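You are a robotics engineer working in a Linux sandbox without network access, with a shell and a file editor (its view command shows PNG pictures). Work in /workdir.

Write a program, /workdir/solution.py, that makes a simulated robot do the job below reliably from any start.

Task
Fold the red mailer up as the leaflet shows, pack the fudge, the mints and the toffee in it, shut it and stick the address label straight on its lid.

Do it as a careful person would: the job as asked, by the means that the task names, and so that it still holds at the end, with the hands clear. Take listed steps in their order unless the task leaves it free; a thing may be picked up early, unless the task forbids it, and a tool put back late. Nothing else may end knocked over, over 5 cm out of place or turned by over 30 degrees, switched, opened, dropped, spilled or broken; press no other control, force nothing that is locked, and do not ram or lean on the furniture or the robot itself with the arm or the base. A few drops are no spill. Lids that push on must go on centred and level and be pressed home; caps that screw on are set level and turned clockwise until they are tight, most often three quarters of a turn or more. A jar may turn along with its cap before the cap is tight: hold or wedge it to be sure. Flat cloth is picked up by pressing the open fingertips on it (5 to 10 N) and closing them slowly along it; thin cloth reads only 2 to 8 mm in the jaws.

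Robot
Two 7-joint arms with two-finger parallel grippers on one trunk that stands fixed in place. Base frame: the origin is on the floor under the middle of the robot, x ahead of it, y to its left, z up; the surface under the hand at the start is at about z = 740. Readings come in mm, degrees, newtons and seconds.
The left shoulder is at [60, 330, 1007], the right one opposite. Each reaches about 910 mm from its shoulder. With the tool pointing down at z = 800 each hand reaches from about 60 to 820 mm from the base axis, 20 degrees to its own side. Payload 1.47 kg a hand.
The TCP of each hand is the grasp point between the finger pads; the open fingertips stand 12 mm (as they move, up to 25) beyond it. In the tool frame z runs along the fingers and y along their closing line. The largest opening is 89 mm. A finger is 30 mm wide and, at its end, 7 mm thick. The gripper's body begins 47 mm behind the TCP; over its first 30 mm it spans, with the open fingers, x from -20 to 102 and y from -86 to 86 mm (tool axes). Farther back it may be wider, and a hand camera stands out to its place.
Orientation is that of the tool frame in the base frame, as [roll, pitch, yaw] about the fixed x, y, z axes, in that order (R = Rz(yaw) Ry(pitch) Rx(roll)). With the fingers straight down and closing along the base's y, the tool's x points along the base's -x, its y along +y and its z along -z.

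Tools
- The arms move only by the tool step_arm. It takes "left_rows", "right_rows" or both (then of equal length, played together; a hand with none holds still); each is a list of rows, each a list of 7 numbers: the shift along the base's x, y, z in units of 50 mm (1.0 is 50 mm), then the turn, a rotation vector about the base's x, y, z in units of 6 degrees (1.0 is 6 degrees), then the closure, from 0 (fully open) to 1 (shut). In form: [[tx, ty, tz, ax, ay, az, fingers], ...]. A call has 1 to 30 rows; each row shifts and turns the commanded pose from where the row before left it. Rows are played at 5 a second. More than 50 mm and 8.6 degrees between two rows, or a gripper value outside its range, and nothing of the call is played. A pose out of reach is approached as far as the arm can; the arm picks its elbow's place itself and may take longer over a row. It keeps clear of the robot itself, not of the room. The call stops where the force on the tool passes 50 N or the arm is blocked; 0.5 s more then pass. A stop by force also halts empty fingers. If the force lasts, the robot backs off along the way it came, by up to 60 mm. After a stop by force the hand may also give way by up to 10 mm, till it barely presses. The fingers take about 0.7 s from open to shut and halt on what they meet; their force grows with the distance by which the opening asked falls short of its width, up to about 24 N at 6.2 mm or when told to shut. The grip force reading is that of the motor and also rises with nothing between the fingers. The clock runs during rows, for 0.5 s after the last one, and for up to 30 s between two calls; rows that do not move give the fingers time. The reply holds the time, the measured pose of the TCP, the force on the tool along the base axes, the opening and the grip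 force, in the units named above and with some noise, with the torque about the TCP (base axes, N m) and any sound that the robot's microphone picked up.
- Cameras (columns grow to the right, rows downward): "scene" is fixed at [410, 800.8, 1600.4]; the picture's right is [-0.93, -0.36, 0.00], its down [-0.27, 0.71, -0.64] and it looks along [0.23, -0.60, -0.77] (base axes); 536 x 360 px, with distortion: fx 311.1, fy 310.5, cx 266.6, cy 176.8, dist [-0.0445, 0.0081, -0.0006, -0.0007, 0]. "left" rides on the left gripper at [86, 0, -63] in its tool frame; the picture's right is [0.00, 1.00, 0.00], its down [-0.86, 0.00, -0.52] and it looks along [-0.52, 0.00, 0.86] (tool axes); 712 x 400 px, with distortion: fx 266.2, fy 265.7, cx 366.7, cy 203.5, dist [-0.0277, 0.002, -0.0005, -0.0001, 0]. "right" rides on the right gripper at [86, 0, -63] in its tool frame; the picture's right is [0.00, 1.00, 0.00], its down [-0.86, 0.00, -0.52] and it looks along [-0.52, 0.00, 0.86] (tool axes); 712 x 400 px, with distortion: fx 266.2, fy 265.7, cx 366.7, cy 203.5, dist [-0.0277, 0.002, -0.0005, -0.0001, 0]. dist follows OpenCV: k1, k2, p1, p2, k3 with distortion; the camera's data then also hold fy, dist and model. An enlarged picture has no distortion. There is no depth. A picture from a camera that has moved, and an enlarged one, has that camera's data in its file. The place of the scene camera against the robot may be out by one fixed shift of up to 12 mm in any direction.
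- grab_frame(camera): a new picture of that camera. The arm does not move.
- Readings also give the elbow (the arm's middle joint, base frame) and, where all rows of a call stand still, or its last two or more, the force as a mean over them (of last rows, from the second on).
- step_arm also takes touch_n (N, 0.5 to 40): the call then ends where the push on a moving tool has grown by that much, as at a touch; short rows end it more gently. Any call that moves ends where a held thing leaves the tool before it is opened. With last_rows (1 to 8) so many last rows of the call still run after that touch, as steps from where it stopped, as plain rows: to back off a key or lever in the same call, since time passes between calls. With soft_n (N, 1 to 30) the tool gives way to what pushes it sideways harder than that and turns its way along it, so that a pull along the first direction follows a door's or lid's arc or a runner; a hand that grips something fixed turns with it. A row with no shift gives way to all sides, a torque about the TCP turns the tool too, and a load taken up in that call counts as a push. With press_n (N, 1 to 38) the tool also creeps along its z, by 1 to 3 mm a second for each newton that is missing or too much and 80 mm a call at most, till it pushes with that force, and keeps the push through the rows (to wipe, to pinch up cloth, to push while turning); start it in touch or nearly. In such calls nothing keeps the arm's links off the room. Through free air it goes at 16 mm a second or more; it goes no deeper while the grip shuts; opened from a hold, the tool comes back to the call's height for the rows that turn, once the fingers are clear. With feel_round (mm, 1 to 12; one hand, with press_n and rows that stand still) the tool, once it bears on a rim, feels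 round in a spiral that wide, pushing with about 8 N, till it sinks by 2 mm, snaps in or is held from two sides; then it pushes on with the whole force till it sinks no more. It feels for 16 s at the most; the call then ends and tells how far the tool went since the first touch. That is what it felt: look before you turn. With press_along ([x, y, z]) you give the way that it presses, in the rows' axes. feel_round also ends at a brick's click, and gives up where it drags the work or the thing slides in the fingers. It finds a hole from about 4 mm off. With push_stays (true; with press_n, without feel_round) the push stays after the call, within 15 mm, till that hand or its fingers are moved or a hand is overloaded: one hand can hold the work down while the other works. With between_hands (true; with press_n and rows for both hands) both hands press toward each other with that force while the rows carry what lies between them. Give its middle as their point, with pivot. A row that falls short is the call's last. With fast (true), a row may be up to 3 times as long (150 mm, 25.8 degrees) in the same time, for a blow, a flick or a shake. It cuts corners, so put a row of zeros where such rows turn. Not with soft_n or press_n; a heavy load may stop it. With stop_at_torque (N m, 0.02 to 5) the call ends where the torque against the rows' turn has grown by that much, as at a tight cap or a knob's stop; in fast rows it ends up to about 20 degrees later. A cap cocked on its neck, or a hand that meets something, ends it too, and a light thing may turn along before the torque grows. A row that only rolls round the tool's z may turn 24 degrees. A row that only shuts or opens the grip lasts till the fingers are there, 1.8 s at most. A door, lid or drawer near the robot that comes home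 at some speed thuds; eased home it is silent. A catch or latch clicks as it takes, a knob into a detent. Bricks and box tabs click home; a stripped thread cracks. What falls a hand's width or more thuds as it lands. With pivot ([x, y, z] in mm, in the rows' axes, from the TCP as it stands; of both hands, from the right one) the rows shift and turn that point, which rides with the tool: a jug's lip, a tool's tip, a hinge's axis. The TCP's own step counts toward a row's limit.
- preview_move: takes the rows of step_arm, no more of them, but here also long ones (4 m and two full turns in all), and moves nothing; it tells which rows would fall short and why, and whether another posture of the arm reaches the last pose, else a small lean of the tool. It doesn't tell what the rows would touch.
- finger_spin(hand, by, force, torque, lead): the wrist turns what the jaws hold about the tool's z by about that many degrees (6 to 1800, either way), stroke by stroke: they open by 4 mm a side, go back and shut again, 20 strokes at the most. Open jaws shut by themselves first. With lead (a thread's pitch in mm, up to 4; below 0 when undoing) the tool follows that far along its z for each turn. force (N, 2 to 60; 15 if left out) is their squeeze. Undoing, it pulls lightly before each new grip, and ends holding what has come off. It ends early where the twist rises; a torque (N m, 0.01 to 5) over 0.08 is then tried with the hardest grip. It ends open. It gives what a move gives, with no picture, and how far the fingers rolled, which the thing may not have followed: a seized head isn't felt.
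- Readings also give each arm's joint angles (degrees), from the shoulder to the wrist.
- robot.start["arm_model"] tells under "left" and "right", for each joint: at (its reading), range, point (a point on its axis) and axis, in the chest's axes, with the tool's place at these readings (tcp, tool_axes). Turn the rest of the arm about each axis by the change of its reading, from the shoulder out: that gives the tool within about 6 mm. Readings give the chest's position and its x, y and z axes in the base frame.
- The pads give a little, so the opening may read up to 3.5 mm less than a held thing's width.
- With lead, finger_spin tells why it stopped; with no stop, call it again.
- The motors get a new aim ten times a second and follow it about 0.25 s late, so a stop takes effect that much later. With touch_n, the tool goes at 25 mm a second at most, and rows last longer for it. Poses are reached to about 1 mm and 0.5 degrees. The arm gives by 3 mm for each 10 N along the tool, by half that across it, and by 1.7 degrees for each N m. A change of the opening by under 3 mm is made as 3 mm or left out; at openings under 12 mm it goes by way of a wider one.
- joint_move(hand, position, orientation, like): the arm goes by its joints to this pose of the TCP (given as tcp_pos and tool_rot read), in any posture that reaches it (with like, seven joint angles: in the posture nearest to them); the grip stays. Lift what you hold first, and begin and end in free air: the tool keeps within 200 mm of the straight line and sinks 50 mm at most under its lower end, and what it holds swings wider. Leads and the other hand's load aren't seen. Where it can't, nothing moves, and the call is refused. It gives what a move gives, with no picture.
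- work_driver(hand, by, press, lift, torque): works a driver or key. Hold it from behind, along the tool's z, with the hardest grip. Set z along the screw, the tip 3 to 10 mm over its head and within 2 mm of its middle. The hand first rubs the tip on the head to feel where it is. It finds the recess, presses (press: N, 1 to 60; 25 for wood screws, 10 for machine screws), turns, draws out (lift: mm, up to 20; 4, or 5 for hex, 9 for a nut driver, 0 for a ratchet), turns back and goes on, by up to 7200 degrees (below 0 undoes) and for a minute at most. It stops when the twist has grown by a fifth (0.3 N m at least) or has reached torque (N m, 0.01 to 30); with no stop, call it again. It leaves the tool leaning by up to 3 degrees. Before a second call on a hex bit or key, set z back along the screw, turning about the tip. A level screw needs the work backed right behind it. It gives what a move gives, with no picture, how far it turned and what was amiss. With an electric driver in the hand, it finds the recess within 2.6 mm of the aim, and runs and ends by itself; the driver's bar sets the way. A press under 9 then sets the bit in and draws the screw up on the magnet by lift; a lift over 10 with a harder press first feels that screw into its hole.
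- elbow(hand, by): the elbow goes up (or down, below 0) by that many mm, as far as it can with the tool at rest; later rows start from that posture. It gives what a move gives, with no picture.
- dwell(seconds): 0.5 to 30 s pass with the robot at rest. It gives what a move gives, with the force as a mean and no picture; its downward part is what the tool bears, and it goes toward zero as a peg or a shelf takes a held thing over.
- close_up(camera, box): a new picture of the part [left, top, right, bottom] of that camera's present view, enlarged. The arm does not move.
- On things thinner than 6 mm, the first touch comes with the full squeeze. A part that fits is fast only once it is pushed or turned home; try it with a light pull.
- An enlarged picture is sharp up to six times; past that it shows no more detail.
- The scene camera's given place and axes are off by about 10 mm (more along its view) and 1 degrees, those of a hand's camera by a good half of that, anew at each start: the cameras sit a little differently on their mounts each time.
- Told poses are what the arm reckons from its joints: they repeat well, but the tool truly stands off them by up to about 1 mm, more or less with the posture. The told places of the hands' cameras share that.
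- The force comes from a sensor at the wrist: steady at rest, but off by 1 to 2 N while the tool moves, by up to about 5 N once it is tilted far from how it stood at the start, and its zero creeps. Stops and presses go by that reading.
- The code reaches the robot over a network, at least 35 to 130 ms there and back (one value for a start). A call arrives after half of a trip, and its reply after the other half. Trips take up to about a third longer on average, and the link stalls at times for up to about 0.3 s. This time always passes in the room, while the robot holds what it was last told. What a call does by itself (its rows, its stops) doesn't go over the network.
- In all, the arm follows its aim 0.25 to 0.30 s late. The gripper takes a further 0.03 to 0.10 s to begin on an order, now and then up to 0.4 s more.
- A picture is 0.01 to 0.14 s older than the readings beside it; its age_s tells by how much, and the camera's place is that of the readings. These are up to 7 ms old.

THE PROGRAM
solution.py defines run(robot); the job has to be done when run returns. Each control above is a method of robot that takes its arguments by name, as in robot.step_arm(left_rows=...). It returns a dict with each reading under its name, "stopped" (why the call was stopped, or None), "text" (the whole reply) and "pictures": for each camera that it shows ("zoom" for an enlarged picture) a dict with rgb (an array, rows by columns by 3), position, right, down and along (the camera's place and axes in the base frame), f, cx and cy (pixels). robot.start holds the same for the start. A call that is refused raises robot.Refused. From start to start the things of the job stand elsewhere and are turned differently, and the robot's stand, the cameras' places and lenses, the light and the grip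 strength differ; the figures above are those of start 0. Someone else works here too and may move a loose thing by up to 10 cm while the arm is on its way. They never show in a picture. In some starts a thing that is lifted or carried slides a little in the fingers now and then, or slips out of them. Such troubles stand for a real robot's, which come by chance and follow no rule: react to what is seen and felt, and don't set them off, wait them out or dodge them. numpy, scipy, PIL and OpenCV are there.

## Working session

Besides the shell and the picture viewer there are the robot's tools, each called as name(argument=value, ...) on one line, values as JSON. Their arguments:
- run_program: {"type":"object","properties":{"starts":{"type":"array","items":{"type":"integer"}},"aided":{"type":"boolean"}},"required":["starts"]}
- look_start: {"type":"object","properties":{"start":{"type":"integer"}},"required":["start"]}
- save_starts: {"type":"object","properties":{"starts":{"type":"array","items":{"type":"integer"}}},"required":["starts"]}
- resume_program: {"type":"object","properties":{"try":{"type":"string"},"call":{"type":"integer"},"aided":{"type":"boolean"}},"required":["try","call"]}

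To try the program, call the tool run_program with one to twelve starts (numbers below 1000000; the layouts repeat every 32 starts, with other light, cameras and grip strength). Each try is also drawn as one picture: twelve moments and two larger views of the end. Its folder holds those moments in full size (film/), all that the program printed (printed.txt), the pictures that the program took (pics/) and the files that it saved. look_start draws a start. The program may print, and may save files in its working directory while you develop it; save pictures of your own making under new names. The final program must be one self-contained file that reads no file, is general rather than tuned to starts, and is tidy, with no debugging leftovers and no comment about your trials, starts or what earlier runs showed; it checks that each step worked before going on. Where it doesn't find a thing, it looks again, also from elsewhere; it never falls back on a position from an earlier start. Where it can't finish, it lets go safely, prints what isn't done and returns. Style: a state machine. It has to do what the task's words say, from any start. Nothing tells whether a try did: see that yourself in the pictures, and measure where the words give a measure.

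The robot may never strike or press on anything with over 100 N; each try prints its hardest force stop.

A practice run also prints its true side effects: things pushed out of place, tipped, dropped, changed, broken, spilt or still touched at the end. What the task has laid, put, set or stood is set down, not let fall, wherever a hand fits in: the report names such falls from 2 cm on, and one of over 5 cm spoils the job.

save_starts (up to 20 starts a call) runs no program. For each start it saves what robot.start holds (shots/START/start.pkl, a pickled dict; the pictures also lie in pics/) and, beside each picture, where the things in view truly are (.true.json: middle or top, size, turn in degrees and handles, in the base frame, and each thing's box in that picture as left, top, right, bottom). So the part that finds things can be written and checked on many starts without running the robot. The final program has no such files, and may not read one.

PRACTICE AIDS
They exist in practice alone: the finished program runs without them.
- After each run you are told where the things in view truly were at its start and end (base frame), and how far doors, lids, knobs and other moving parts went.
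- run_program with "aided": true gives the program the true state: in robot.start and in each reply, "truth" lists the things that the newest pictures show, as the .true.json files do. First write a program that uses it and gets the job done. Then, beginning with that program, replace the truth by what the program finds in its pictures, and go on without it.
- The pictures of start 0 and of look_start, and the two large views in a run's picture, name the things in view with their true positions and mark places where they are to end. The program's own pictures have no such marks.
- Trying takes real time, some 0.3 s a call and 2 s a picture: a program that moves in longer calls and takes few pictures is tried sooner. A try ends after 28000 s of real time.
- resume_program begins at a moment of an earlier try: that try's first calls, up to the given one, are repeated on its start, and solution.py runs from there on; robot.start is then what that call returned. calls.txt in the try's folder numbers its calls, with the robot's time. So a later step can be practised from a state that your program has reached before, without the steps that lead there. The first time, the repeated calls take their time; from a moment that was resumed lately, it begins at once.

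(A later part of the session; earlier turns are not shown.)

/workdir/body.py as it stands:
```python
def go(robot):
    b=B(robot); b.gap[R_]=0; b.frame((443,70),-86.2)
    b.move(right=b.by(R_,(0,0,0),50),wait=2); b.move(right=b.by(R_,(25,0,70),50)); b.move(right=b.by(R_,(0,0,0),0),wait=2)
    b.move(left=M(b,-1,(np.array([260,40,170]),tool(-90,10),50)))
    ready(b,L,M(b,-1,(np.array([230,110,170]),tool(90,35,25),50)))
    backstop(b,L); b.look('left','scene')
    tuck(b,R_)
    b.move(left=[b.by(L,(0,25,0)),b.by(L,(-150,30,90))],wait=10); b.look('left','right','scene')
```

```bash
cd /workdir && ls && cat lib1.py && cat exp.sh out.sh
```

```text
body.py
dry.py
exp.sh
fitctl.py
geo.py
kin.py
lib0.py
lib1.py
mont.py
out.sh
paths.py
pics
reach.py
runs
shots
solution.py
start0
summ.py
t.py
tedge.py
vis.py
import numpy as np, math, pickle, re
from scipy.spatial.transform import Rotation as Rot
np.set_printoptions(suppress=True,linewidth=200,precision=1)
def Rm(rpy): return Rot.from_euler('xyz',rpy,degrees=True).as_matrix()
def Rv(v): return Rot.from_rotvec(np.radians(np.asarray(v,float))).as_matrix()
def Rz(a): return Rv([0,0,a])
def rv(R): return np.degrees(Rot.from_matrix(R).as_rotvec())
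def sind(a): return math.sin(math.radians(a))
def cosd(a): return math.cos(math.radians(a))
def ori(cam,ldir=0,lean=0):
    """camera side towards angle cam; wrist leaning towards angle ldir"""
    return Rv(np.array([-sind(ldir),cosd(ldir),0])*lean)@Rz(cam)@np.diag([1.,-1,-1])
def ext(gap): return 55*math.sqrt(1-((gap-18)/110)**2)-30.55
HANDS=('left','right'); L,R_=HANDS
class Short(Exception): pass
class B:
    def __init__(s,robot):
        LAST[:]=[s]; s.r=robot; s.last=robot.start; s.p={};s.R={};s.gap={}
        for h in HANDS:
            s.rebase(h,True); s.gap[h]=min(88.7,s.last[h+'_finger_gap'])
            if s.gap[h]<1.0: s.gap[h]=0
        s.T={}; s.o=np.zeros(3); s.F=np.eye(3); s.take(s.last)
    def rebase(s,h,comp=False):
        s.R[h]=Rm(s.last[h+'_tool_rot']); p=np.array(s.last[h+'_tcp_pos'],float)
        if comp:
            f=s.R[h].T@np.array(s.last[h+'_force'])
            if np.linalg.norm(f)>2.5: p=p-s.R[h]@(f*np.array([.15,.15,.33]))
        s.p[h]=p
    def take(s,r):
        s.now={}
        for t in r.get('truth',[]): s.T[t['name']]=t; s.now[t['name']]=t
    def frame(s,c=None,yaw=None):
        t=s.T.get('red mailer')
        c=t['centre'] if c is None else c; yaw=t['yaw'] if yaw is None else yaw
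        s.o=np.array([c[0],c[1],740.]); s.F=Rz(yaw); s.yaw=yaw
    def look(s,*cams):
        o={}
        for c in cams:
            r=s.r.grab_frame(camera=c); s.take(r); o.update(s.now)
        s.now=o; s.show()
    def show(s):
        print('  TRUTH',' '.join(f"{k[11:].replace('right ','R').replace('left ','L').replace(' ','_')}={t['now']:.0f}" for k,t in sorted(s.now.items()) if 'now' in t and abs(t['now'])>=1), *[f"{k}:{t['centre']},{t['yaw']},{t['tilt']}" for k,t in s.now.items() if k in('red mailer',)])
    def pose(s,tip,R,gap=0,side=0,off=(0,0,0)):
        """tip: box-frame point of the fingertip middle (side 0) or of the pad's edge of finger +-1"""
        Rw=s.F@R
        return (s.o+s.F@np.asarray(tip,float)-Rw@(np.array([0,side*gap/2,ext(gap)])+off),Rw,gap)
    def tip(s,h):
        R=Rm(s.last[h+'_tool_rot']); return s.F.T@(np.array(s.last[h+'_tcp_pos'])+R[:,2]*ext(s.last[h+'_finger_gap'])-s.o)
    def split(s,h,p,R):
        z=-R[:,2]; ax=np.array([-z[1],z[0],0]); n=np.linalg.norm(ax)
        lean=ax/n*math.degrees(math.atan2(n,z[2])) if n>1e-9 else np.zeros(3)
        x=Rv(-lean)@R[:,0]; yaw=math.degrees(math.atan2(x[1],x[0]))
        w=p-150*R[:,2]; az=math.degrees(math.atan2(w[1]-(330 if h=='left' else -330),w[0]-60))+(-12 if h=='left' else 12)
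        return lean,(yaw-az+180)%360-180+az
    def between(s,h,a,b,n):
        (p,R,g),(p1,R1,g1)=a,b
        l0,y0=s.split(h,p,R); l1,y1=s.split(h,p1,R1)
        if np.linalg.norm(rv(R1@R.T))<25: y1=y0+(y1-y0+180)%360-180
        return [(p+(p1-p)*t,Rv(l0+(l1-l0)*t)@Rz(y0+(y1-y0)*t)@np.diag([1.,-1,-1]),g+(g1-g)*t) for t in np.arange(1,n+1)/n]
    def count(s,h,a,b,step,turn):
        q=[a]+s.between(h,a,b,8)
        w=max(np.linalg.norm(rv(y[1]@x[1].T)) for x,y in zip(q,q[1:]))*8
        return max(1,math.ceil(max(np.linalg.norm(b[0]-a[0])/step,w/turn)-1e-3))
    def move(s,left=None,right=None,step=40,turn=8,wait=0,tag='',**kw):
        ways={h:([w] if isinstance(w,tuple) else list(w)) for h,w in zip(HANDS,(left,right)) if w is not None}
        for again in range(12):
            m=max(map(len,ways.values())); path={h:[(s.p[h],s.R[h],s.gap[h])] for h in ways}
            for k in range(m):
                to={h:w[min(k,len(w)-1)] for h,w in ways.items()}
                n=max(s.count(h,path[h][-1],to[h],step,turn) for h in ways)
                for h in ways: path[h]+=s.between(h,path[h][-1],to[h],n)
            rows={}
            for h,q in path.items():
                q+=[q[-1]]*wait
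                rows[h]=[[*np.round((y[0]-x[0])/50,6).tolist(),*np.round(rv(y[1]@x[1].T)/6,6).tolist(),float(min(1,max(0,1-y[2]/88.7)))] for x,y in zip(q,q[1:])]
            n=len(rows[h])
            for i in range(0,n,30):
                before=s.last
                r=s.last=s.r.step_arm(**{h+'_rows':v[i:i+30] for h,v in rows.items()},**kw)
                for h in rows: LOG.append((h,before[h+'_joint angles'],rows[h][i:i+30],r[h+'_joint angles'],r['stopped'],r['clock']-before['clock']))
                notes=[l for l in r['text'].split('\n') if not l.startswith(('left_','right_','chest','clock','left joints','right joints'))]
                notes=[x for x in notes if 'changed by as much' not in x and 'stops so far' not in x]
                lost=any('left the tool' in x for x in notes)
                if notes: print('  NOTE','lost' if lost else [x[:170] for x in notes])
                if any('reach' in x for x in notes): s.say('SHORT'); raise Short()
                if r['stopped']: break
            if not lost: break
            k=i+int(re.search(r'stopped in row (\d+)',r['text']).group(1))
            for h in ways: s.rebase(h); s.gap[h]=path[h][min(k,n)][2]; ways[h]=path[h][min(k,n):max(n-wait,min(k,n))+1]
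        for h,q in path.items():
            s.p[h],s.R[h],s.gap[h]=q[-1]
            if r['stopped'] or any('short' in x for x in notes) or 'press_n' in kw or 'soft_n' in kw: s.rebase(h,True)
        if tag: s.say(tag,list(ways))
        return r
    def say(s,tag='',hs=HANDS):
        r=s.last
        print(f"{r['clock']:6.1f} {tag:10s}",' | '.join(f"{h[0]} {s.tip(h)} F{s.F.T@np.array(r.get(h+'_mean force',r[h+'_force']))} g{r[h+'_finger_gap']}" for h in HANDS if h in hs))
    def by(s,h,d,gap=None,R=None):
        return (s.p[h]+s.F@np.asarray(d,float),s.R[h] if R is None else s.F@R,s.gap[h] if gap is None else gap)
    def touch(s,h,d,n=3,**kw):
        return s.move(**{h:s.by(h,d)},step=4,touch_n=n,tag='touch',**kw)
    def hold(s,h,n=12,rows=6):
        return s.move(**{h:s.by(h,(0,0,0))},wait=rows,press_n=n,push_stays=True,press_along=[0,0,-1],tag='hold')
    def press(s,h,d,n,rows=6):
        return s.move(**{h:s.by(h,(0,0,0))},wait=rows,press_n=n,press_along=[float(x) for x in s.F@np.asarray(d,float)],tag='press')
    def ang(s,*names):
        s.take(s.last); print('     ',' '.join(f"{n}={s.now['red mailer '+n]['now']:.1f}" if 'red mailer '+n in s.now else n+'=?' for n in names))
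    def force(s,h): return s.F.T@np.array(s.last.get(h+'_mean force',s.last[h+'_force']))
    def load(s,h,d,n,k=1.8,most=12):
        d=np.asarray(d,float); gone=0
        while gone<most:
            f=-s.force(h)@d
            if f>n*.85: return True
            st=min(3,max(.6,(n-f)/k)); gone+=st
            s.move(**{h:s.by(h,d*st)},wait=2,tag='load')

def run(robot):
    try: go(robot)
    except Short: pass
    if LAST:
        d={k:v for k,v in LAST[0].last.items() if k!='pictures'}; d['truth']=list(LAST[0].T.values())
        if hasattr(robot,'joint_move'): pickle.dump(d,open('state.pkl','wb')); pickle.dump(LOG,open('log.pkl','wb'))
LAST=[]; LOG=[]
def side_of(R,d): return 1 if (R@[0,1,0])@np.asarray(d,float)>0 else -1
def arc(r,th,u,sg=-1,off=0):
    """point at radius r on the front (sg=-1) or back (sg=1) wall folded by th; off: towards its outer face"""
    return (u,sg*(59+r*cosd(th)+off*sind(th)),1.4+r*sind(th)-off*cosd(th))
def slack(h,p,R):
    z=R[:,2]; d=p-246.8*z-np.array([60,330 if h=='left' else -330,1007]); a=d@z
    return 648.8-math.hypot(a,np.linalg.norm(d-a*z)-76)
def drag(b,c1,yaw1,n=10,U=150,V=0):
    b.take(b.last); b.frame(); c0,yaw0=b.o[:2].copy(),b.yaw
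    P=lambda z:dict(left=b.pose((-U,V,z),ori(-90),75),right=b.pose((U,V,z),ori(-90),75))
    b.move(**P(70)); b.move(**P(7))
    b.move(left=b.by(L,(0,0,0)),right=b.by(R_,(0,0,0)),wait=6,press_n=n,tag='press')
    rel={h:(b.F.T@(b.p[h]-b.o),b.F.T@b.R[h]) for h in HANDS}; way={h:[] for h in HANDS}
    for t in np.linspace(0,1,5)[1:]:
        b.frame(c0+(np.array(c1)-c0)*t,yaw0+(yaw1-yaw0)*t)
        for h in HANDS: way[h].append((b.o+b.F@rel[h][0],b.F@rel[h][1],75))
    b.move(**way,step=10,turn=3,press_n=n,wait=2,tag='drag')
    b.move(**P(90))
    b.look('left')

def turned(b,pose,point,axis,ang):
    """pose turned about the box-frame axis through the box-frame point"""
    Q=Rv(b.F@np.asarray(axis,float)*ang); c=b.o+b.F@np.asarray(point,float)
    return (c+Q@(pose[0]-c),Q@pose[1],pose[2])
def seen(b,*names):
    for c in ('left','right','scene'):
        b.take(b.r.grab_frame(camera=c))
        if all('red mailer '+n in b.now for n in names): break
    b.show()
def wallpose(b,sg,th,r,u,R):
    p=arc(r,th,u,sg,1.4); return b.pose((u,p[1]+sg*13.5,p[2]+1),R,0)
def overfold(b,h,sg,u,R,target,r=50,c=135):
    for i in range(9):
        b.move(**{h:wallpose(b,sg,min(c,160),r,u,R)[:1]+(R0:=b.F@R,0)} if c<=160 else {h:(wallpose(b,sg,160,r,u,R)[0]-[0,0,(c-160)*.85],b.F@R,0)},step=4,wait=1)
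        t=b.tip(h); th=180-math.degrees(math.atan2(t[2]-3.9,59-sg*t[1]+13.5))
        print('   over',round(c),round(th,1),b.force(h),end=''); b.look(h)
        if th>target-1 or b.force(h)[2]>34: break
        c+=min(12,(target-th)*1.3)
def front(b,target=157):
    b.frame(); RH=ori(-90,180,20); U=45
    b.move(left=[b.pose((-45,15,70),RH,0),b.pose((-45,18,10),RH,0)],right=b.pose((U+30,-140,90),ori(0,-90,25),0))
    b.hold(L,25)
    def scoop(th,pre):
        lam=25; a=np.array([0,-sind(lam),cosd(lam)]); n=np.array([0,cosd(lam),sind(lam)])
        return b.pose(np.array(arc(58,th,U,-1,1.4))-15*a-(6.5-pre)*n,ori(0,-90,lam),0)
    b.move(right=[scoop(0,-10),scoop(0,0)],step=20,tag='scoop')
    for ths in ((4,8,12),(20,30),(40,50,60)):
        b.move(right=[scoop(t,np.interp(t,[0,4,25,45],[0,3,3,0])) for t in ths],step=4,wait=1,tag='s'); b.look('right')
    def push(th):
        lam=max(0,25-(th-65)*.7); p=np.array(arc(np.interp(th,[65,110],[43,50]),th,U,-1,1.4))
        return b.pose(p-6.5*np.array([0,cosd(lam),sind(lam)]),ori(0,-90,lam),0)
    b.move(right=[push(t) for t in range(70,131,10)],step=6,wait=1,tag='p'); b.look('right')
    def at(c): 
        p=np.array(arc(50,min(c,160),U,-1,1.4)); return b.pose(p+[0,-5,1-max(0,c-160)*.85],ori(0),0)
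    c=140
    for i in range(9):
        b.move(right=at(c),step=4,wait=1)
        t=b.tip(R_); th=180-math.degrees(math.atan2(t[2]-3.9,59+t[1]+5))
        print('   over',round(c),round(th,1),b.force(R_),end=''); b.look('right')
        if th>target-1 or b.force(R_)[2]>34: break
        c+=min(12,(target-th)*1.3)
    b.move(right=[at(t) for t in (150,135,120,105,90)]+[b.pose((U,-90,60),ori(0),0),b.pose((U+60,-90,120),ori(0),0)],step=12); b.look('right')
def other(h): return L if h==R_ else R_
def rod(a,t):
    K=np.array([[0,-a[2],a[1]],[a[2],0,-a[0]],[-a[1],a[0],0]]); return np.eye(3)+math.sin(t)*K+(1-math.cos(t))*K@K
class Arm:
    def __init__(s,start,h):
        m=start['arm_model'][h]; s.q0=np.array(m['at']); s.rng=np.array(m['range']); c=np.array(start['chest position'])
        s.P=np.array(m['point'])+c; s.A=np.array(m['axis']); s.A/=np.linalg.norm(s.A,axis=1)[:,None]; s.t=np.array(m['tcp'])+c; s.R=np.array(m['tool_axes']).T; s.h=h
    def fk(s,q):
        R=np.eye(3); t=np.zeros(3); P=[];A=[]
        for p,a,d in zip(s.P,s.A,np.radians(q-s.q0)):
            P.append(R@p+t); A.append(R@a); Q=rod(a,d); t=t+R@(p-Q@p); R=R@Q
        return R@s.t+t,R@s.R,np.array(P),np.array(A)
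    def step(s,q,p,R,w=200,damp=5,bias=None):
        t,Q,P,A=s.fk(q); J=np.vstack([np.cross(A,t-P).T,w*A.T]); e=np.r_[p-t,w*Rot.from_matrix(R@Q.T).as_rotvec()]
        Ji=J.T@np.linalg.inv(J@J.T+damp**2*np.eye(6)); d=Ji@e
        if bias is not None: d=d+(np.eye(7)-Ji@J)@np.radians(bias)
        d=np.degrees(d); d*=min(1,15/max(1e-9,abs(d).max()))
        return np.clip(q+d,*s.rng.T),np.linalg.norm(e)
    def ik(s,q,p,R,like=None,n=60):
        for i in range(n):
            q,e=s.step(q,p,R,bias=None if like is None or i>n-8 else .3*(like-q))
            if like is None and e<.05: break
        return q,e

ARM={}
def ready(b,h,pose,q2=-35):
    s=1 if h==L else -1
    if not hasattr(b.r,'joint_move'): return b.move(**{h:pose})
    if not ARM:
        d=pickle.loads(MODEL); ARM.update({k:Arm(d,k) for k in HANDS})
    best=None
    for q7 in (-120,0,120):
        like=np.array([90,q2,-65,125,0,60,q7]); q,e=ARM[h].ik(like,pose[0],pose[1]); like[6]=q[6]; q,e=ARM[h].ik(q,pose[0],pose[1],like)
        if best is None or e<best[1]-.5: best=q,e
    b.last=b.r.joint_move(hand=h,position=[float(x) for x in pose[0]],orientation=[float(x) for x in Rot.from_matrix(pose[1]).as_euler('xyz',degrees=True)],like=[float(x) for x in best[0]])
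    b.p[h],b.R[h]=pose[:2]; print('ready',h,best[0],np.array(b.last[h+'_joint angles']),b.last[h+'_elbow'],b.last['clock'])
MODEL=b'\x80\x02}q\x00(X\t\x00\x00\x00arm_modelq\x01}q\x02(X\x04\x00\x00\x00leftq\x03}q\x04(X\x02\x00\x00\x00atq\x05]q\x06(G@P\xd2\x8f\\(\xf5\xc3G\xc0D\xb9\x99\x99\x99\x99\x9aG\xc0C\x03\xd7\n=p\xa4G@_R\x8f\\(\xf5\xc3G\xc08\x00\x00\x00\x00\x00\x00G@VffffffG\xc0a\xd9\xeb\x85\x1e\xb8ReX\x05\x00\x00\x00rangeq\x07]q\x08(]q\t(G\xc0e\xe0\x00\x00\x00\x00\x00G@e\xe0\x00\x00\x00\x00\x00e]q\n(G\xc0]\x00\x00\x00\x00\x00\x00G@]\x80\x00\x00\x00\x00\x00e]q\x0b(G\xc0e\xe0\x00\x00\x00\x00\x00G@e\xe0\x00\x00\x00\x00\x00e]q\x0c(G\xc0\x08\x00\x00\x00\x00\x00\x00G@f\xa0\x00\x00\x00\x00\x00e]q\r(G\xc0e\xe0\x00\x00\x00\x00\x00G@e\xe0\x00\x00\x00\x00\x00e]q\x0e(G\xc0W\xc0\x00\x00\x00\x00\x00G@f@\x00\x00\x00\x00\x00e]q\x0f(G\xc0e\xe0\x00\x00\x00\x00\x00G@e\xe0\x00\x00\x00\x00\x00eeX\x05\x00\x00\x00pointq\x10]q\x11(]q\x12(G@N\x00\x00\x00\x00\x00\x00G@t\xa0\x00\x00\x00\x00\x00G\x00\x00\x00\x00\x00\x00\x00\x00e]q\x13(G@N\x00\x00\x00\x00\x00\x00G@t\xa0\x00\x00\x00\x00\x00G\x00\x00\x00\x00\x00\x00\x00\x00e]q\x14(G\xc0-\xcc\xcc\xcc\xcc\xcc\xcdG@\x7f\xcefffffG@ks33333e]q\x15(G@:\xe6fffffG@~\xcc\xcc\xcc\xcc\xcc\xcdG@n\xe0\x00\x00\x00\x00\x00e]q\x16(G@s\xf8\x00\x00\x00\x00\x00G@sq\x99\x99\x99\x99\x9aG@s\xb333333e]q\x17(G@s\xf8\x00\x00\x00\x00\x00G@sq\x99\x99\x99\x99\x9aG@s\xb333333e]q\x18(G@w\xc1\x99\x99\x99\x99\x9aG@p\x9333333G@kFfffffeeX\x04\x00\x00\x00axisq\x19]q\x1a(]q\x1b(G\x00\x00\x00\x00\x00\x00\x00\x00G\x00\x00\x00\x00\x00\x00\x00\x00G\xbf\xf0\x00\x00\x00\x00\x00\x00e]q\x1c(G?\xed\x85\x1e\xb8Q\xeb\x85G?\xd8\xb5\xdc\xc6?\x14\x12G\x00\x00\x00\x00\x00\x00\x00\x00e]q\x1d(G?\xd0[\xc0\x1a6\xe2\xebG\xbf\xe3\x8a\xda\xb9\xf5Y\xb4G\xbf\xe7\xfb\xe7l\x8bC\x96e]q\x1e(G?\xe1\x8c~($\x0bxG?\xe7\\(\xf5\xc2\x8f\\G\xbf\xda\x19e+\xd3\xc3ae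]q\x1f(G\xbf\xe9\x85\x1e\xb8Q\xeb\x85G?\xe3N;\xcd5\xa8XG?~Ov_\xd8\xad\xace]q (G?\xe3N;\xcd5\xa8XG?\xe9\x85\x1e\xb8Q\xeb\x85G\xbfR\x05\xbc\x01\xa3n/e]q!(G?M}\xbfH\x7f\xcb\x92G?F\xf0\x06\x8d\xb8\xba\xc7G?\xf0\x00\x00\x00\x00\x00\x00eeX\x06\x00\x00\x00slidesq"]q#(\x89\x89\x89\x89\x89\x89\x89eX\x03\x00\x00\x00tcpq$]q%(G@w\xbefffffG@p\x91\x99\x99\x99\x99\x9aG@Q\x19\x99\x99\x99\x99\x9aeX\t\x00\x00\x00tool_axesq&]q\'(]q((G\xbf\xf0\x00\x00\x00\x00\x00\x00G\xbfV\xf0\x06\x8d\xb8\xba\xc7G?M}\xbfH\x7f\xcb\x92e]q)(G\xbfV\xf0\x06\x8d\xb8\xba\xc7G?\xf0\x00\x00\x00\x00\x00\x00G\xbfF\xf0\x06\x8d\xb8\xba\xc7e]q*(G\xbfM}\xbfH\x7f\xcb\x92G\xbfF\xf0\x06\x8d\xb8\xba\xc7G\xbf\xf0\x00\x00\x00\x00\x00\x00eeuX\x05\x00\x00\x00rightq+}q,(h\x05]q-(G@\x18\xd7\n=p\xa3\xd7G@2\x91\xeb\x85\x1e\xb8RG@<\x1e\xb8Q\xeb\x85\x1fG@T\x9c(\xf5\xc2\x8f\\G\xc0!u\xc2\x8f\\(\xf6G@TI\x99\x99\x99\x99\x9aG\xc0b0\xf5\xc2\x8f\\)eh\x07]q.(]q/(G\xc0e\xe0\x00\x00\x00\x00\x00G@e\xe0\x00\x00\x00\x00\x00e]q0(G\xc0]\x00\x00\x00\x00\x00\x00G@]\x80\x00\x00\x00\x00\x00e]q1(G\xc0e\xe0\x00\x00\x00\x00\x00G@e\xe0\x00\x00\x00\x00\x00e]q2(G\xc0\x08\x00\x00\x00\x00\x00\x00G@f\xa0\x00\x00\x00\x00\x00e]q3(G\xc0e\xe0\x00\x00\x00\x00\x00G@e\xe0\x00\x00\x00\x00\x00e]q4(G\xc0W\xc0\x00\x00\x00\x00\x00G@f@\x00\x00\x00\x00\x00e]q5(G\xc0e\xe0\x00\x00\x00\x00\x00G@e\xe0\x00\x00\x00\x00\x00eeh\x10]q6(]q7(G@N\x00\x00\x00\x00\x00\x00G\xc0t\xa0\x00\x00\x00\x00\x00G\x00\x00\x00\x00\x00\x00\x00\x00e]q8(G@N\x00\x00\x00\x00\x00\x00G\xc0t\xa0\x00\x00\x00\x00\x00G\x00\x00\x00\x00\x00\x00\x00\x00e]q9(G@c\x19\x99\x99\x99\x99\x9aG\xc0s\xfefffffG@q[33333e]q:(G@h6fffffG\xc0r)\x99\x99\x99\x99\x9aG@pp\x00\x00\x00\x00\x00e]q;(G@~\x9333333G\xc0Y\x9333333G@q\xe0\x00\x00\x00\x00\x00e]q<(G@~\x9333333G\xc0Y\x9333333G@q\xe0\x00\x00\x00\x00\x00e]q=(G@\x81?33333G\xc0M\xa6fffffG@g\xa0\x00\x00\x00\x00\x00eeh\x19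]q>(]q?(G\x00\x00\x00\x00\x00\x00\x00\x00G\x00\x00\x00\x00\x00\x00\x00\x00G?\xf0\x00\x00\x00\x00\x00\x00e]q@(G\xbf\xbb\xb2\xfe\xc5m\\\xfbG?\xef\xcf\xaa\xcd\x9e\x83\xe4G\x00\x00\x00\x00\x00\x00\x00\x00e]qA(G?\xd4C,\xa5zxlG?\xa1\xa9\xfb\xe7l\x8bDG?\xeeU2a|\x1b\xdae]qB(G\xbf\xe1Dg8\x1d}\xbfG?\xea\x83\x12n\x97\x8dPG?\xc36z\x0f\x90\x96\xbce]qC(G?\xea\x14z\xe1G\xae\x14G?\xe1\xe0\xde\xd2\x88\xcepG\xbf\xc3\xaf\xb7\xe9\x0f\xf9re]qD(G\xbf\xe2\x17\xc1\xbd\xa5\x11\x9dG?\xead\xc2\xf87\xb4\xa2G?*6\xe2\xeb\x1cC-e]qE(G\xbf\x1a6\xe2\xeb\x1cC-G?\x1a6\xe2\xeb\x1cC-G\xbf\xf0\x00\x00\x00\x00\x00\x00eeh"]qF(\x89\x89\x89\x89\x89\x89\x89eh$]qG(G@\x81?33333G\xc0M\xa6fffffG@C\x99\x99\x99\x99\x99\x9aeh&]qH(]qI(G\xbf\xf0\x00\x00\x00\x00\x00\x00G?J6\xe2\xeb\x1cC-G?\x1a6\xe2\xeb\x1cC-e]qJ(G?J6\xe2\xeb\x1cC-G?\xf0\x00\x00\x00\x00\x00\x00G?\x1a6\xe2\xeb\x1cC-e]qK(G\xbf\x1a6\xe2\xeb\x1cC-G?\x1a6\xe2\xeb\x1cC-G\xbf\xf0\x00\x00\x00\x00\x00\x00eeuuX\x0e\x00\x00\x00chest positionqL]qM(G\xbf\xb9\x99\x99\x99\x99\x99\x9aG?\xb9\x99\x99\x99\x99\x99\x9aG@\x8fx\x00\x00\x00\x00\x00eu.'
#!/bin/bash
cat > body.py; cat lib1.py paths.py body.py > solution.py; date +%T; python3 dry.py ${1:-0} 2>&1 | tail -12
#!/bin/bash
d=$(ls -d /workdir/runs/* | tail -1); [ -n "$1" ] && d=$(ls -d /workdir/runs/$(printf %03d $1)_*); echo $d; date +%T; cut -c1-${2:-260} $d/printed.txt
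```

```bash
cd /workdir && cat paths.py && cat body.py | head -80
```

```text
def tool(cam,lu=0,lv=0): return Rv([-lv,lu,0])@Rv([0,0,cam])@np.diag([1.,-1,-1])
FING=np.array([[i*x,j*y,z] for x,y,z in [(15,6.5,0),(15,6.5,-25),(9,13,-8.5),(9,13,-25)] for i in (1,-1) for j in (1,-1)])
MIR=np.diag([-1.,1,1])
def mirror(s,pose):
    tip,R,gap=pose
    return (np.asarray(tip,float),R,gap) if s>0 else (MIR@tip,MIR@R@np.diag([1.,-1,1]),gap)
def against(c,n,R):
    n=np.asarray(n,float); return np.asarray(c,float)+n*(1.35-(FING@R.T@n).min())
def earpose(sg,phi):
    I=lambda x,y:float(np.interp(phi,x,y))
    if sg>0:
        R=tool(-90,I([40,90,130,170],[52,32,16,8]),I([20,60,100,170],[0,-8,-15,-23])); r=I([0,60,120],[42,36,34]); z=I([40,110],[13,15])
    else: R=tool(-90,I([60,130],[20,10]),0); r=36; z=12
    c,s=cosd(phi),sind(phi)
    return against([99.8+r*c,sg*(60-r*s),z],[s,sg*c,0],R),R,0
def chainpose(th,v=-15):
    R=tool(-90,np.interp(th,[45,90],[45,8])); c,s=cosd(th),sind(th)
    return np.array([103.2+106*c,v,1.4+106*s])+np.array([s,0,-c])*np.interp(th,[45,90],[9,12]),R,0
def rollpose(u,z,gap=62,v=-12):
    """u,z: the inner finger's pad edge"""
    return np.array([u+gap/2,v,z]),tool(-90,0,-6),gap
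def M(b,s,pose): return b.pose(*mirror(s,pose))
def grip_front(b,h,u=50):
    s=1 if h==R_ else -1; R=tool(0,20)
    b.move(**{h:[M(b,s,(np.array([u+30,-63,110]),R,36)),M(b,s,(np.array([u,-61,21]),R,36))]})
    b.move(**{h:M(b,s,(np.array([u,-59,20]),R,0))},step=1,wait=3,tag='grip')
def ears(b,h,top=176):
    s=1 if h==R_ else -1; P=lambda p:M(b,s,p); sh=lambda p,d:(p[0]+d,p[1],p[2])
    a=earpose(1,-55)
    b.move(**{h:[P(sh(a,(110,0,90))),P(sh(a,(70,0,10))),P(a)]},tag='back0')
    b.move(**{h:[P(earpose(1,p)) for p in list(range(-30,top-5,15))+[top]]},step=12,wait=2,tag='back1'); b.look(other(h))
    e=earpose(1,80)
    b.move(**{h:[P(earpose(1,p)) for p in (160,140,120,100,80)]+[P(sh(e,(25,0,10))),P(sh(e,(45,-30,85)))]},step=20); b.look(other(h))
    a=earpose(-1,-62)
    b.move(**{h:[P(sh(a,(20,0,75))),P(a)]},tag='front0')
    b.move(**{h:[P(earpose(-1,p)) for p in list(range(-30,top-5,15))+[top]]},step=12,wait=2,tag='front1'); b.look(other(h))
    e=earpose(-1,80)
    b.move(**{h:[P(earpose(-1,p)) for p in (160,140,120,100,80)]+[P(sh(e,(25,0,10))),P(sh(e,(100,0,60)))]},step=20); b.look(other(h))
def side_wall(b,h):
    s=1 if h==R_ else -1; o=other(h); P=lambda p:M(b,s,p); sh=lambda p,d:(p[0]+d,p[1],p[2])
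    level=(b.p[o],b.R[o],0); tilt=turned(b,level,(-s*103,0,0),(0,-s,0),6)
    a=chainpose(10)
    b.move(**{h:[P(sh(a,(50,0,50))),P(sh(a,(35,0,-1)))],o:tilt})
    b.move(**{h:[P(sh(a,(0,0,-1))),P(chainpose(15)),P(chainpose(25))],o:[tilt,tilt,level]},step=15)
    b.move(**{h:[P(chainpose(t)) for t in (35,45,55,65,75,85,90)]+[P(rollpose(112,106))]},step=20,wait=1,tag='up')
    b.move(**{h:[P(rollpose(*p)) for p in [(100,105),(85,101),(72,92),(62,80),(56,66)]]},step=10,wait=1,tag='over'); b.look(o)
    W=lambda u,z,g:P((np.array([u,22,z]),tool(-90,0,-40),g))
    b.move(**{h:[P(rollpose(54,45)),W(86,30,62)]},step=10,wait=1,tag='down'); b.look(o)
    latch(b,h)
def latch(b,h):
    s=1 if h==R_ else -1; o=other(h); P=lambda p:M(b,s,p)
    W=lambda u,z,g:P((np.array([u,22,z]),tool(-90,0,-40),g))
    b.move(**{h:[W(90,31,45),W(96,32,28),W(99.8,33,15)]},step=3,wait=1,tag='in'); b.look(o)
    for n in (12,16,10,20):
        b.move(**{h:W(99.8,33,15)},wait=1)
        r=b.move(**{h:W(99.8,33,0)},wait=3,tag='pinch'); b.look(o); t=r['text']
        r=b.press(h,(0,0,-1),n); b.look(o); t+=r['text']
        r=b.move(**{h:b.by(h,(0,0,0),15)},wait=5,press_n=n,press_along=[0,0,-1],tag='ease'); b.look(o); t+=r['text']
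        if 'click' in t: break
    b.move(**{h:W(99.8,30,26)},wait=2); b.move(**{h:[P((np.array([99.8,-20,80]),tool(-90,0,-40),26)),P((np.array([100,-40,130]),tool(-90,0,-10),26))]}); b.look(h)
def let_go(b,h):
    s=1 if h==R_ else -1
    b.move(**{h:b.by(h,(0,0,0),30)},wait=2); b.move(**{h:[b.by(h,(s*30,0,90),30),M(b,s,(np.array([240,0,130]),tool(-90,20),0))]})
def back2(b,target=166):
    RA=ori(90,0,45); R2=ori(90)
    W=[(156,142),(108,157),(68,160),(34,155),(8,148),(-17,138)]
    b.move(right=[b.pose((70,v,z),RA,0) for v,z in W],step=15,tag='w')
    b.move(right=b.pose((40,47,46),R2,0),step=8,tag='slide')
    overfold(b,R_,1,40,R2,target)
    b.move(right=[wallpose(b,1,t,54,40,R2) for t in (150,135,120,105)]+[b.pose((60,110,60),R2,0),b.pose((120,125,130),R2,0),b.pose((240,110,150),R2,0)],step=12); b.look('right')
def front2(b,target=166):
    RH=tool(-90,-15,-10); U=45
    b.move(left=[b.by(L,(0,0,90)),b.pose((-60,-15,90),RH,0),b.pose((-45,-5,20),RH,0)],right=[b.pose((240,-40,150),ori(0),0),b.pose((U+30,-140,110),ori(0,-90,25),0)]); b.look('left','right'); b.frame()
    b.move(left=b.pose((-45,21,11),RH,0))
    b.hold(L,25)
    def scoop(th,pre):
        lam=25; a=np.array([0,-sind(lam),cosd(lam)]); n=np.array([0,cosd(lam),sind(lam)])
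        return b.pose(np.array(arc(58,th,U,-1,1.4))-15*a-(6.5-pre)*n,ori(0,-90,lam),0)
    b.move(right=[scoop(0,-10),scoop(0,0)],step=20,tag='scoop')
    b.move(right=[scoop(t,np.interp(t,[0,4,25,45],[0,3,3,0])) for t in (4,8,12,20,30,40,50,60)],step=4,wait=1,tag='s'); b.look('right')
    def push(th):
        lam=max(0,25-(th-65)*.7); p=np.array(arc(np.interp(th,[65,110],[43,50]),th,U,-1,1.4))
        return b.pose(p-6.5*np.array([0,cosd(lam),sind(lam)]),ori(0,-90,lam),0)
    b.move(right=[push(t) for t in range(70,131,10)],step=6,wait=1,tag='p'); b.look('right'); b.frame()
    def at(c): 
        p=np.array(arc(50,min(c,160),U,-1,1.4)); return b.pose(p+[0,-5,1-max(0,c-160)*.85],ori(0),0)
    c=150
    for i in range(9):
        b.move(right=at(c),step=4,wait=1)
        t=b.tip(R_); th=180-math.degrees(math.atan2(t[2]-3.9,59+t[1]+5))
        print('   over',round(c),round(th,1),b.force(R_),end=''); b.look('right')
        if th>target-1 or b.force(R_)[2]>34: break
        c+=min(12,(target-th)*1.3)
    b.move(right=[at(t) for t in (150,135,120,105,90)]+[b.pose((U,-90,60),ori(0),0),b.pose((U+60,-90,120),ori(0),0)],step=12); b.look('right')
def nudge(b,h):
    s=1 if h==R_ else -1; R=tool(-90,30,0)
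    b.move(**{h:[M(b,s,(np.array(p,float),R,0)) for p in ((210,40,110),(190,100,130),(125,100,135),(125,50,135))]},step=30,wait=2,tag='nudge'); b.look(other(h))
    b.move(**{h:[M(b,s,(np.array(p,float),R,0)) for p in ((125,95,135),(200,90,130))]},step=30); b.look(other(h))
def pack(b,name,u):
    t=b.T[name]; c=np.array([*t['centre'][:2],740.]); h=L if c[1]>b.o[1] else R_
    cam=t['yaw'] if cosd(t['yaw'])<0 else t['yaw']+180
    R=ori(cam,cam,10); at=lambda z,g:(c+[0,0,z]-R[:,2]*ext(g),R,g)
    b.move(**{h:[at(110,80)]}); b.look(h); t=b.T[name]; c[:2]=t['centre'][:2]
    b.move(**{h:[at(30,70),at(5.5,70)]},step=25)
    w=t['size'][1]
    b.move(**{h:at(5.5,w)},wait=1); b.move(**{h:at(5.5,w)[:2]+(0,)},wait=2,tag='grip')
    up=b.p[h]+[0,0,80]
    b.move(**{h:(up,b.R[h],0)},wait=3,tag='lift')
    P=lambda z,g:b.pose((u,3,z),tool(-90,0,-10),w)[:2]+(g,)
    far=b.pose((np.sign(b.F.T@(c-b.o))[0]*210,-25,90),tool(-90,0,-10),w)[:2]+(0,)
    b.move(**{h:[far,P(90,0)]},step=30,tag='over'); b.move(**{h:P(25,0)},step=25)
    b.move(**{h:P(4,0)},step=4,touch_n=4,tag='down'); b.move(**{h:b.by(h,(0,0,0),w+6)},wait=2); b.move(**{h:b.by(h,(0,-10,90))},step=25)
    b.look(h); print(b.T[name]); return h
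def away(b,h):
    s=1 if h==R_ else -1; b.move(**{h:M(b,s,(np.array([240,-20,150]),tool(-90,10),0))})
def spread(b,h):
    R=tool(-90,0,-10)
    b.move(**{h:[b.pose((0,3,70),R,0),b.pose((0,3,15),R,0)]},step=25)
    b.move(**{h:[b.pose((0,3,15),R,14),b.pose((0,3,9),R,30),b.pose((0,3,9),R,46),b.pose((0,3,9),R,62)]},step=3,wait=2,tag='spread')
    b.move(**{h:b.pose((0,3,9),R,50)},wait=1); b.move(**{h:b.pose((0,-5,100),R,50)}); b.look(h)
def hold_flap(b,h):
    s=1 if h==R_ else -1; R=tool(0,20)
    b.move(**{h:[M(b,s,(np.array([150,40,250]),R,60)),M(b,s,(np.array([30,59,250]),R,60)),M(b,s,(np.array([10,59,183]),R,50))]})
    b.move(**{h:M(b,s,(np.array([10,59,183]),R,0))},wait=3,tag='flapgrip')
def wing(b,h,top=176):
    s=1 if h==R_ else -1; P=lambda p:M(b,s,(p[0]+[-8.3,-1,105],p[1],p[2])); sh=lambda p,d:(p[0]+d,p[1],p[2])
    a=earpose(1,-35)
    b.move(**{h:[P(sh(a,(110,-20,20))),P(sh(a,(70,0,0))),P(a)]},tag='wing0')
    b.move(**{h:[P(earpose(1,p)) for p in range(-20,101,15)]},step=12,wait=1,tag='wing1'); b.look(other(h),'scene')
    b.move(**{h:[P(earpose(1,p)) for p in list(range(115,top-5,15))+[top]]},step=12,wait=2,tag='wing2'); b.look(other(h),'scene')
    e=earpose(1,75)
    b.move(**{h:[P(earpose(1,p)) for p in (160,140,120,100,75)]+[P(sh(e,(25,0,0))),P(sh(e,(100,-20,20)))]},step=20); b.look(h,'scene')
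def drop_flap(b,h):
    s=1 if h==R_ else -1
    b.move(**{h:b.by(h,(0,0,0),50)},wait=2); b.move(**{h:[b.by(h,(s*25,0,70),50),M(b,s,(np.array([220,30,230]),tool(0,20),0))]})
def backstop(b,h):
    s=1 if h==R_ else -1; R=tool(90,35,25)
    b.move(**{h:[M(b,s,(np.array([200,120,110]),R,50)),M(b,s,(np.array([40,110,45]),R,50)),M(b,s,(np.array([0,79,36]),R,50))]},tag='stop')
def flappose(lid,flap,r=36):
    a=lid+flap; n=np.array([0,cosd(a),sind(a)]); R=tool(0,np.interp(a,[0,90],[25,10]),np.interp(a,[0,100,160],[5,0,-15]))
    c=np.array([5,59-114.3*sind(lid)-r*sind(a),59.7+114.3*cosd(lid)+r*cosd(a)])
    return against(c,n,R),R,0
TUCK=[(85,17),(86,35),(84,55),(81,70),(77,80),(73,86),(69,90),(65,94),(61,97),(59,100),(59,108),(63,108),(67,107),(69,106)]
def tuck(b,h):
    s=1 if h==R_ else -1; P=lambda l,f:M(b,s,flappose(l,f)); sh=lambda p,d:(p[0]+d,p[1],p[2])
    a=flappose(0,0)
    b.move(**{h:[M(b,s,sh(a,(10,-10,45))),M(b,s,sh(a,(5,12,40))),M(b,s,sh(a,(0,8,0)))]},step=20,tag='behind')
    b.move(**{h:[P(*c) for c in [(0,0),(15,3),(30,6),(45,9),(60,12),(75,15)]]},step=12,wait=1,tag='lid'); b.look(other(h),'scene')
    for c in TUCK:
        b.move(**{h:P(*c)},step=5,wait=1,tag=str(c)); b.look(h,'scene')
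    b.move(**{h:[b.by(h,(0,-15,5)),b.by(h,(0,-15,70))]},step=15); b.look(h,'scene')
    R=tool(0,10,0)
    b.move(**{h:[M(b,s,(np.array([0,-30,135]),R,0)),M(b,s,(np.array([0,-35,100]),R,0))]},step=20)
    b.move(**{h:M(b,s,(np.array([0,-40,58]),R,0))},step=5,touch_n=12,tag='shut'); b.look(h,'scene')
    b.move(**{h:[b.by(h,(0,0,30)),b.by(h,(s*100,0,120))]},step=20,wait=10); b.look(h,'scene')
def go(robot):
    b=B(robot); b.gap[R_]=0; b.frame((443,70),-86.2)
    b.move(right=b.by(R_,(0,0,0),50),wait=2); b.move(right=b.by(R_,(25,0,70),50)); b.move(right=b.by(R_,(0,0,0),0),wait=2)
    b.move(left=M(b,-1,(np.array([260,40,170]),tool(-90,10),50)))
    ready(b,L,M(b,-1,(np.array([230,110,170]),tool(90,35,25),50)))
    backstop(b,L); b.look('left','scene')
    tuck(b,R_)
    b.move(left=[b.by(L,(0,25,0)),b.by(L,(-150,30,90))],wait=10); b.look('left','right','scene')
```

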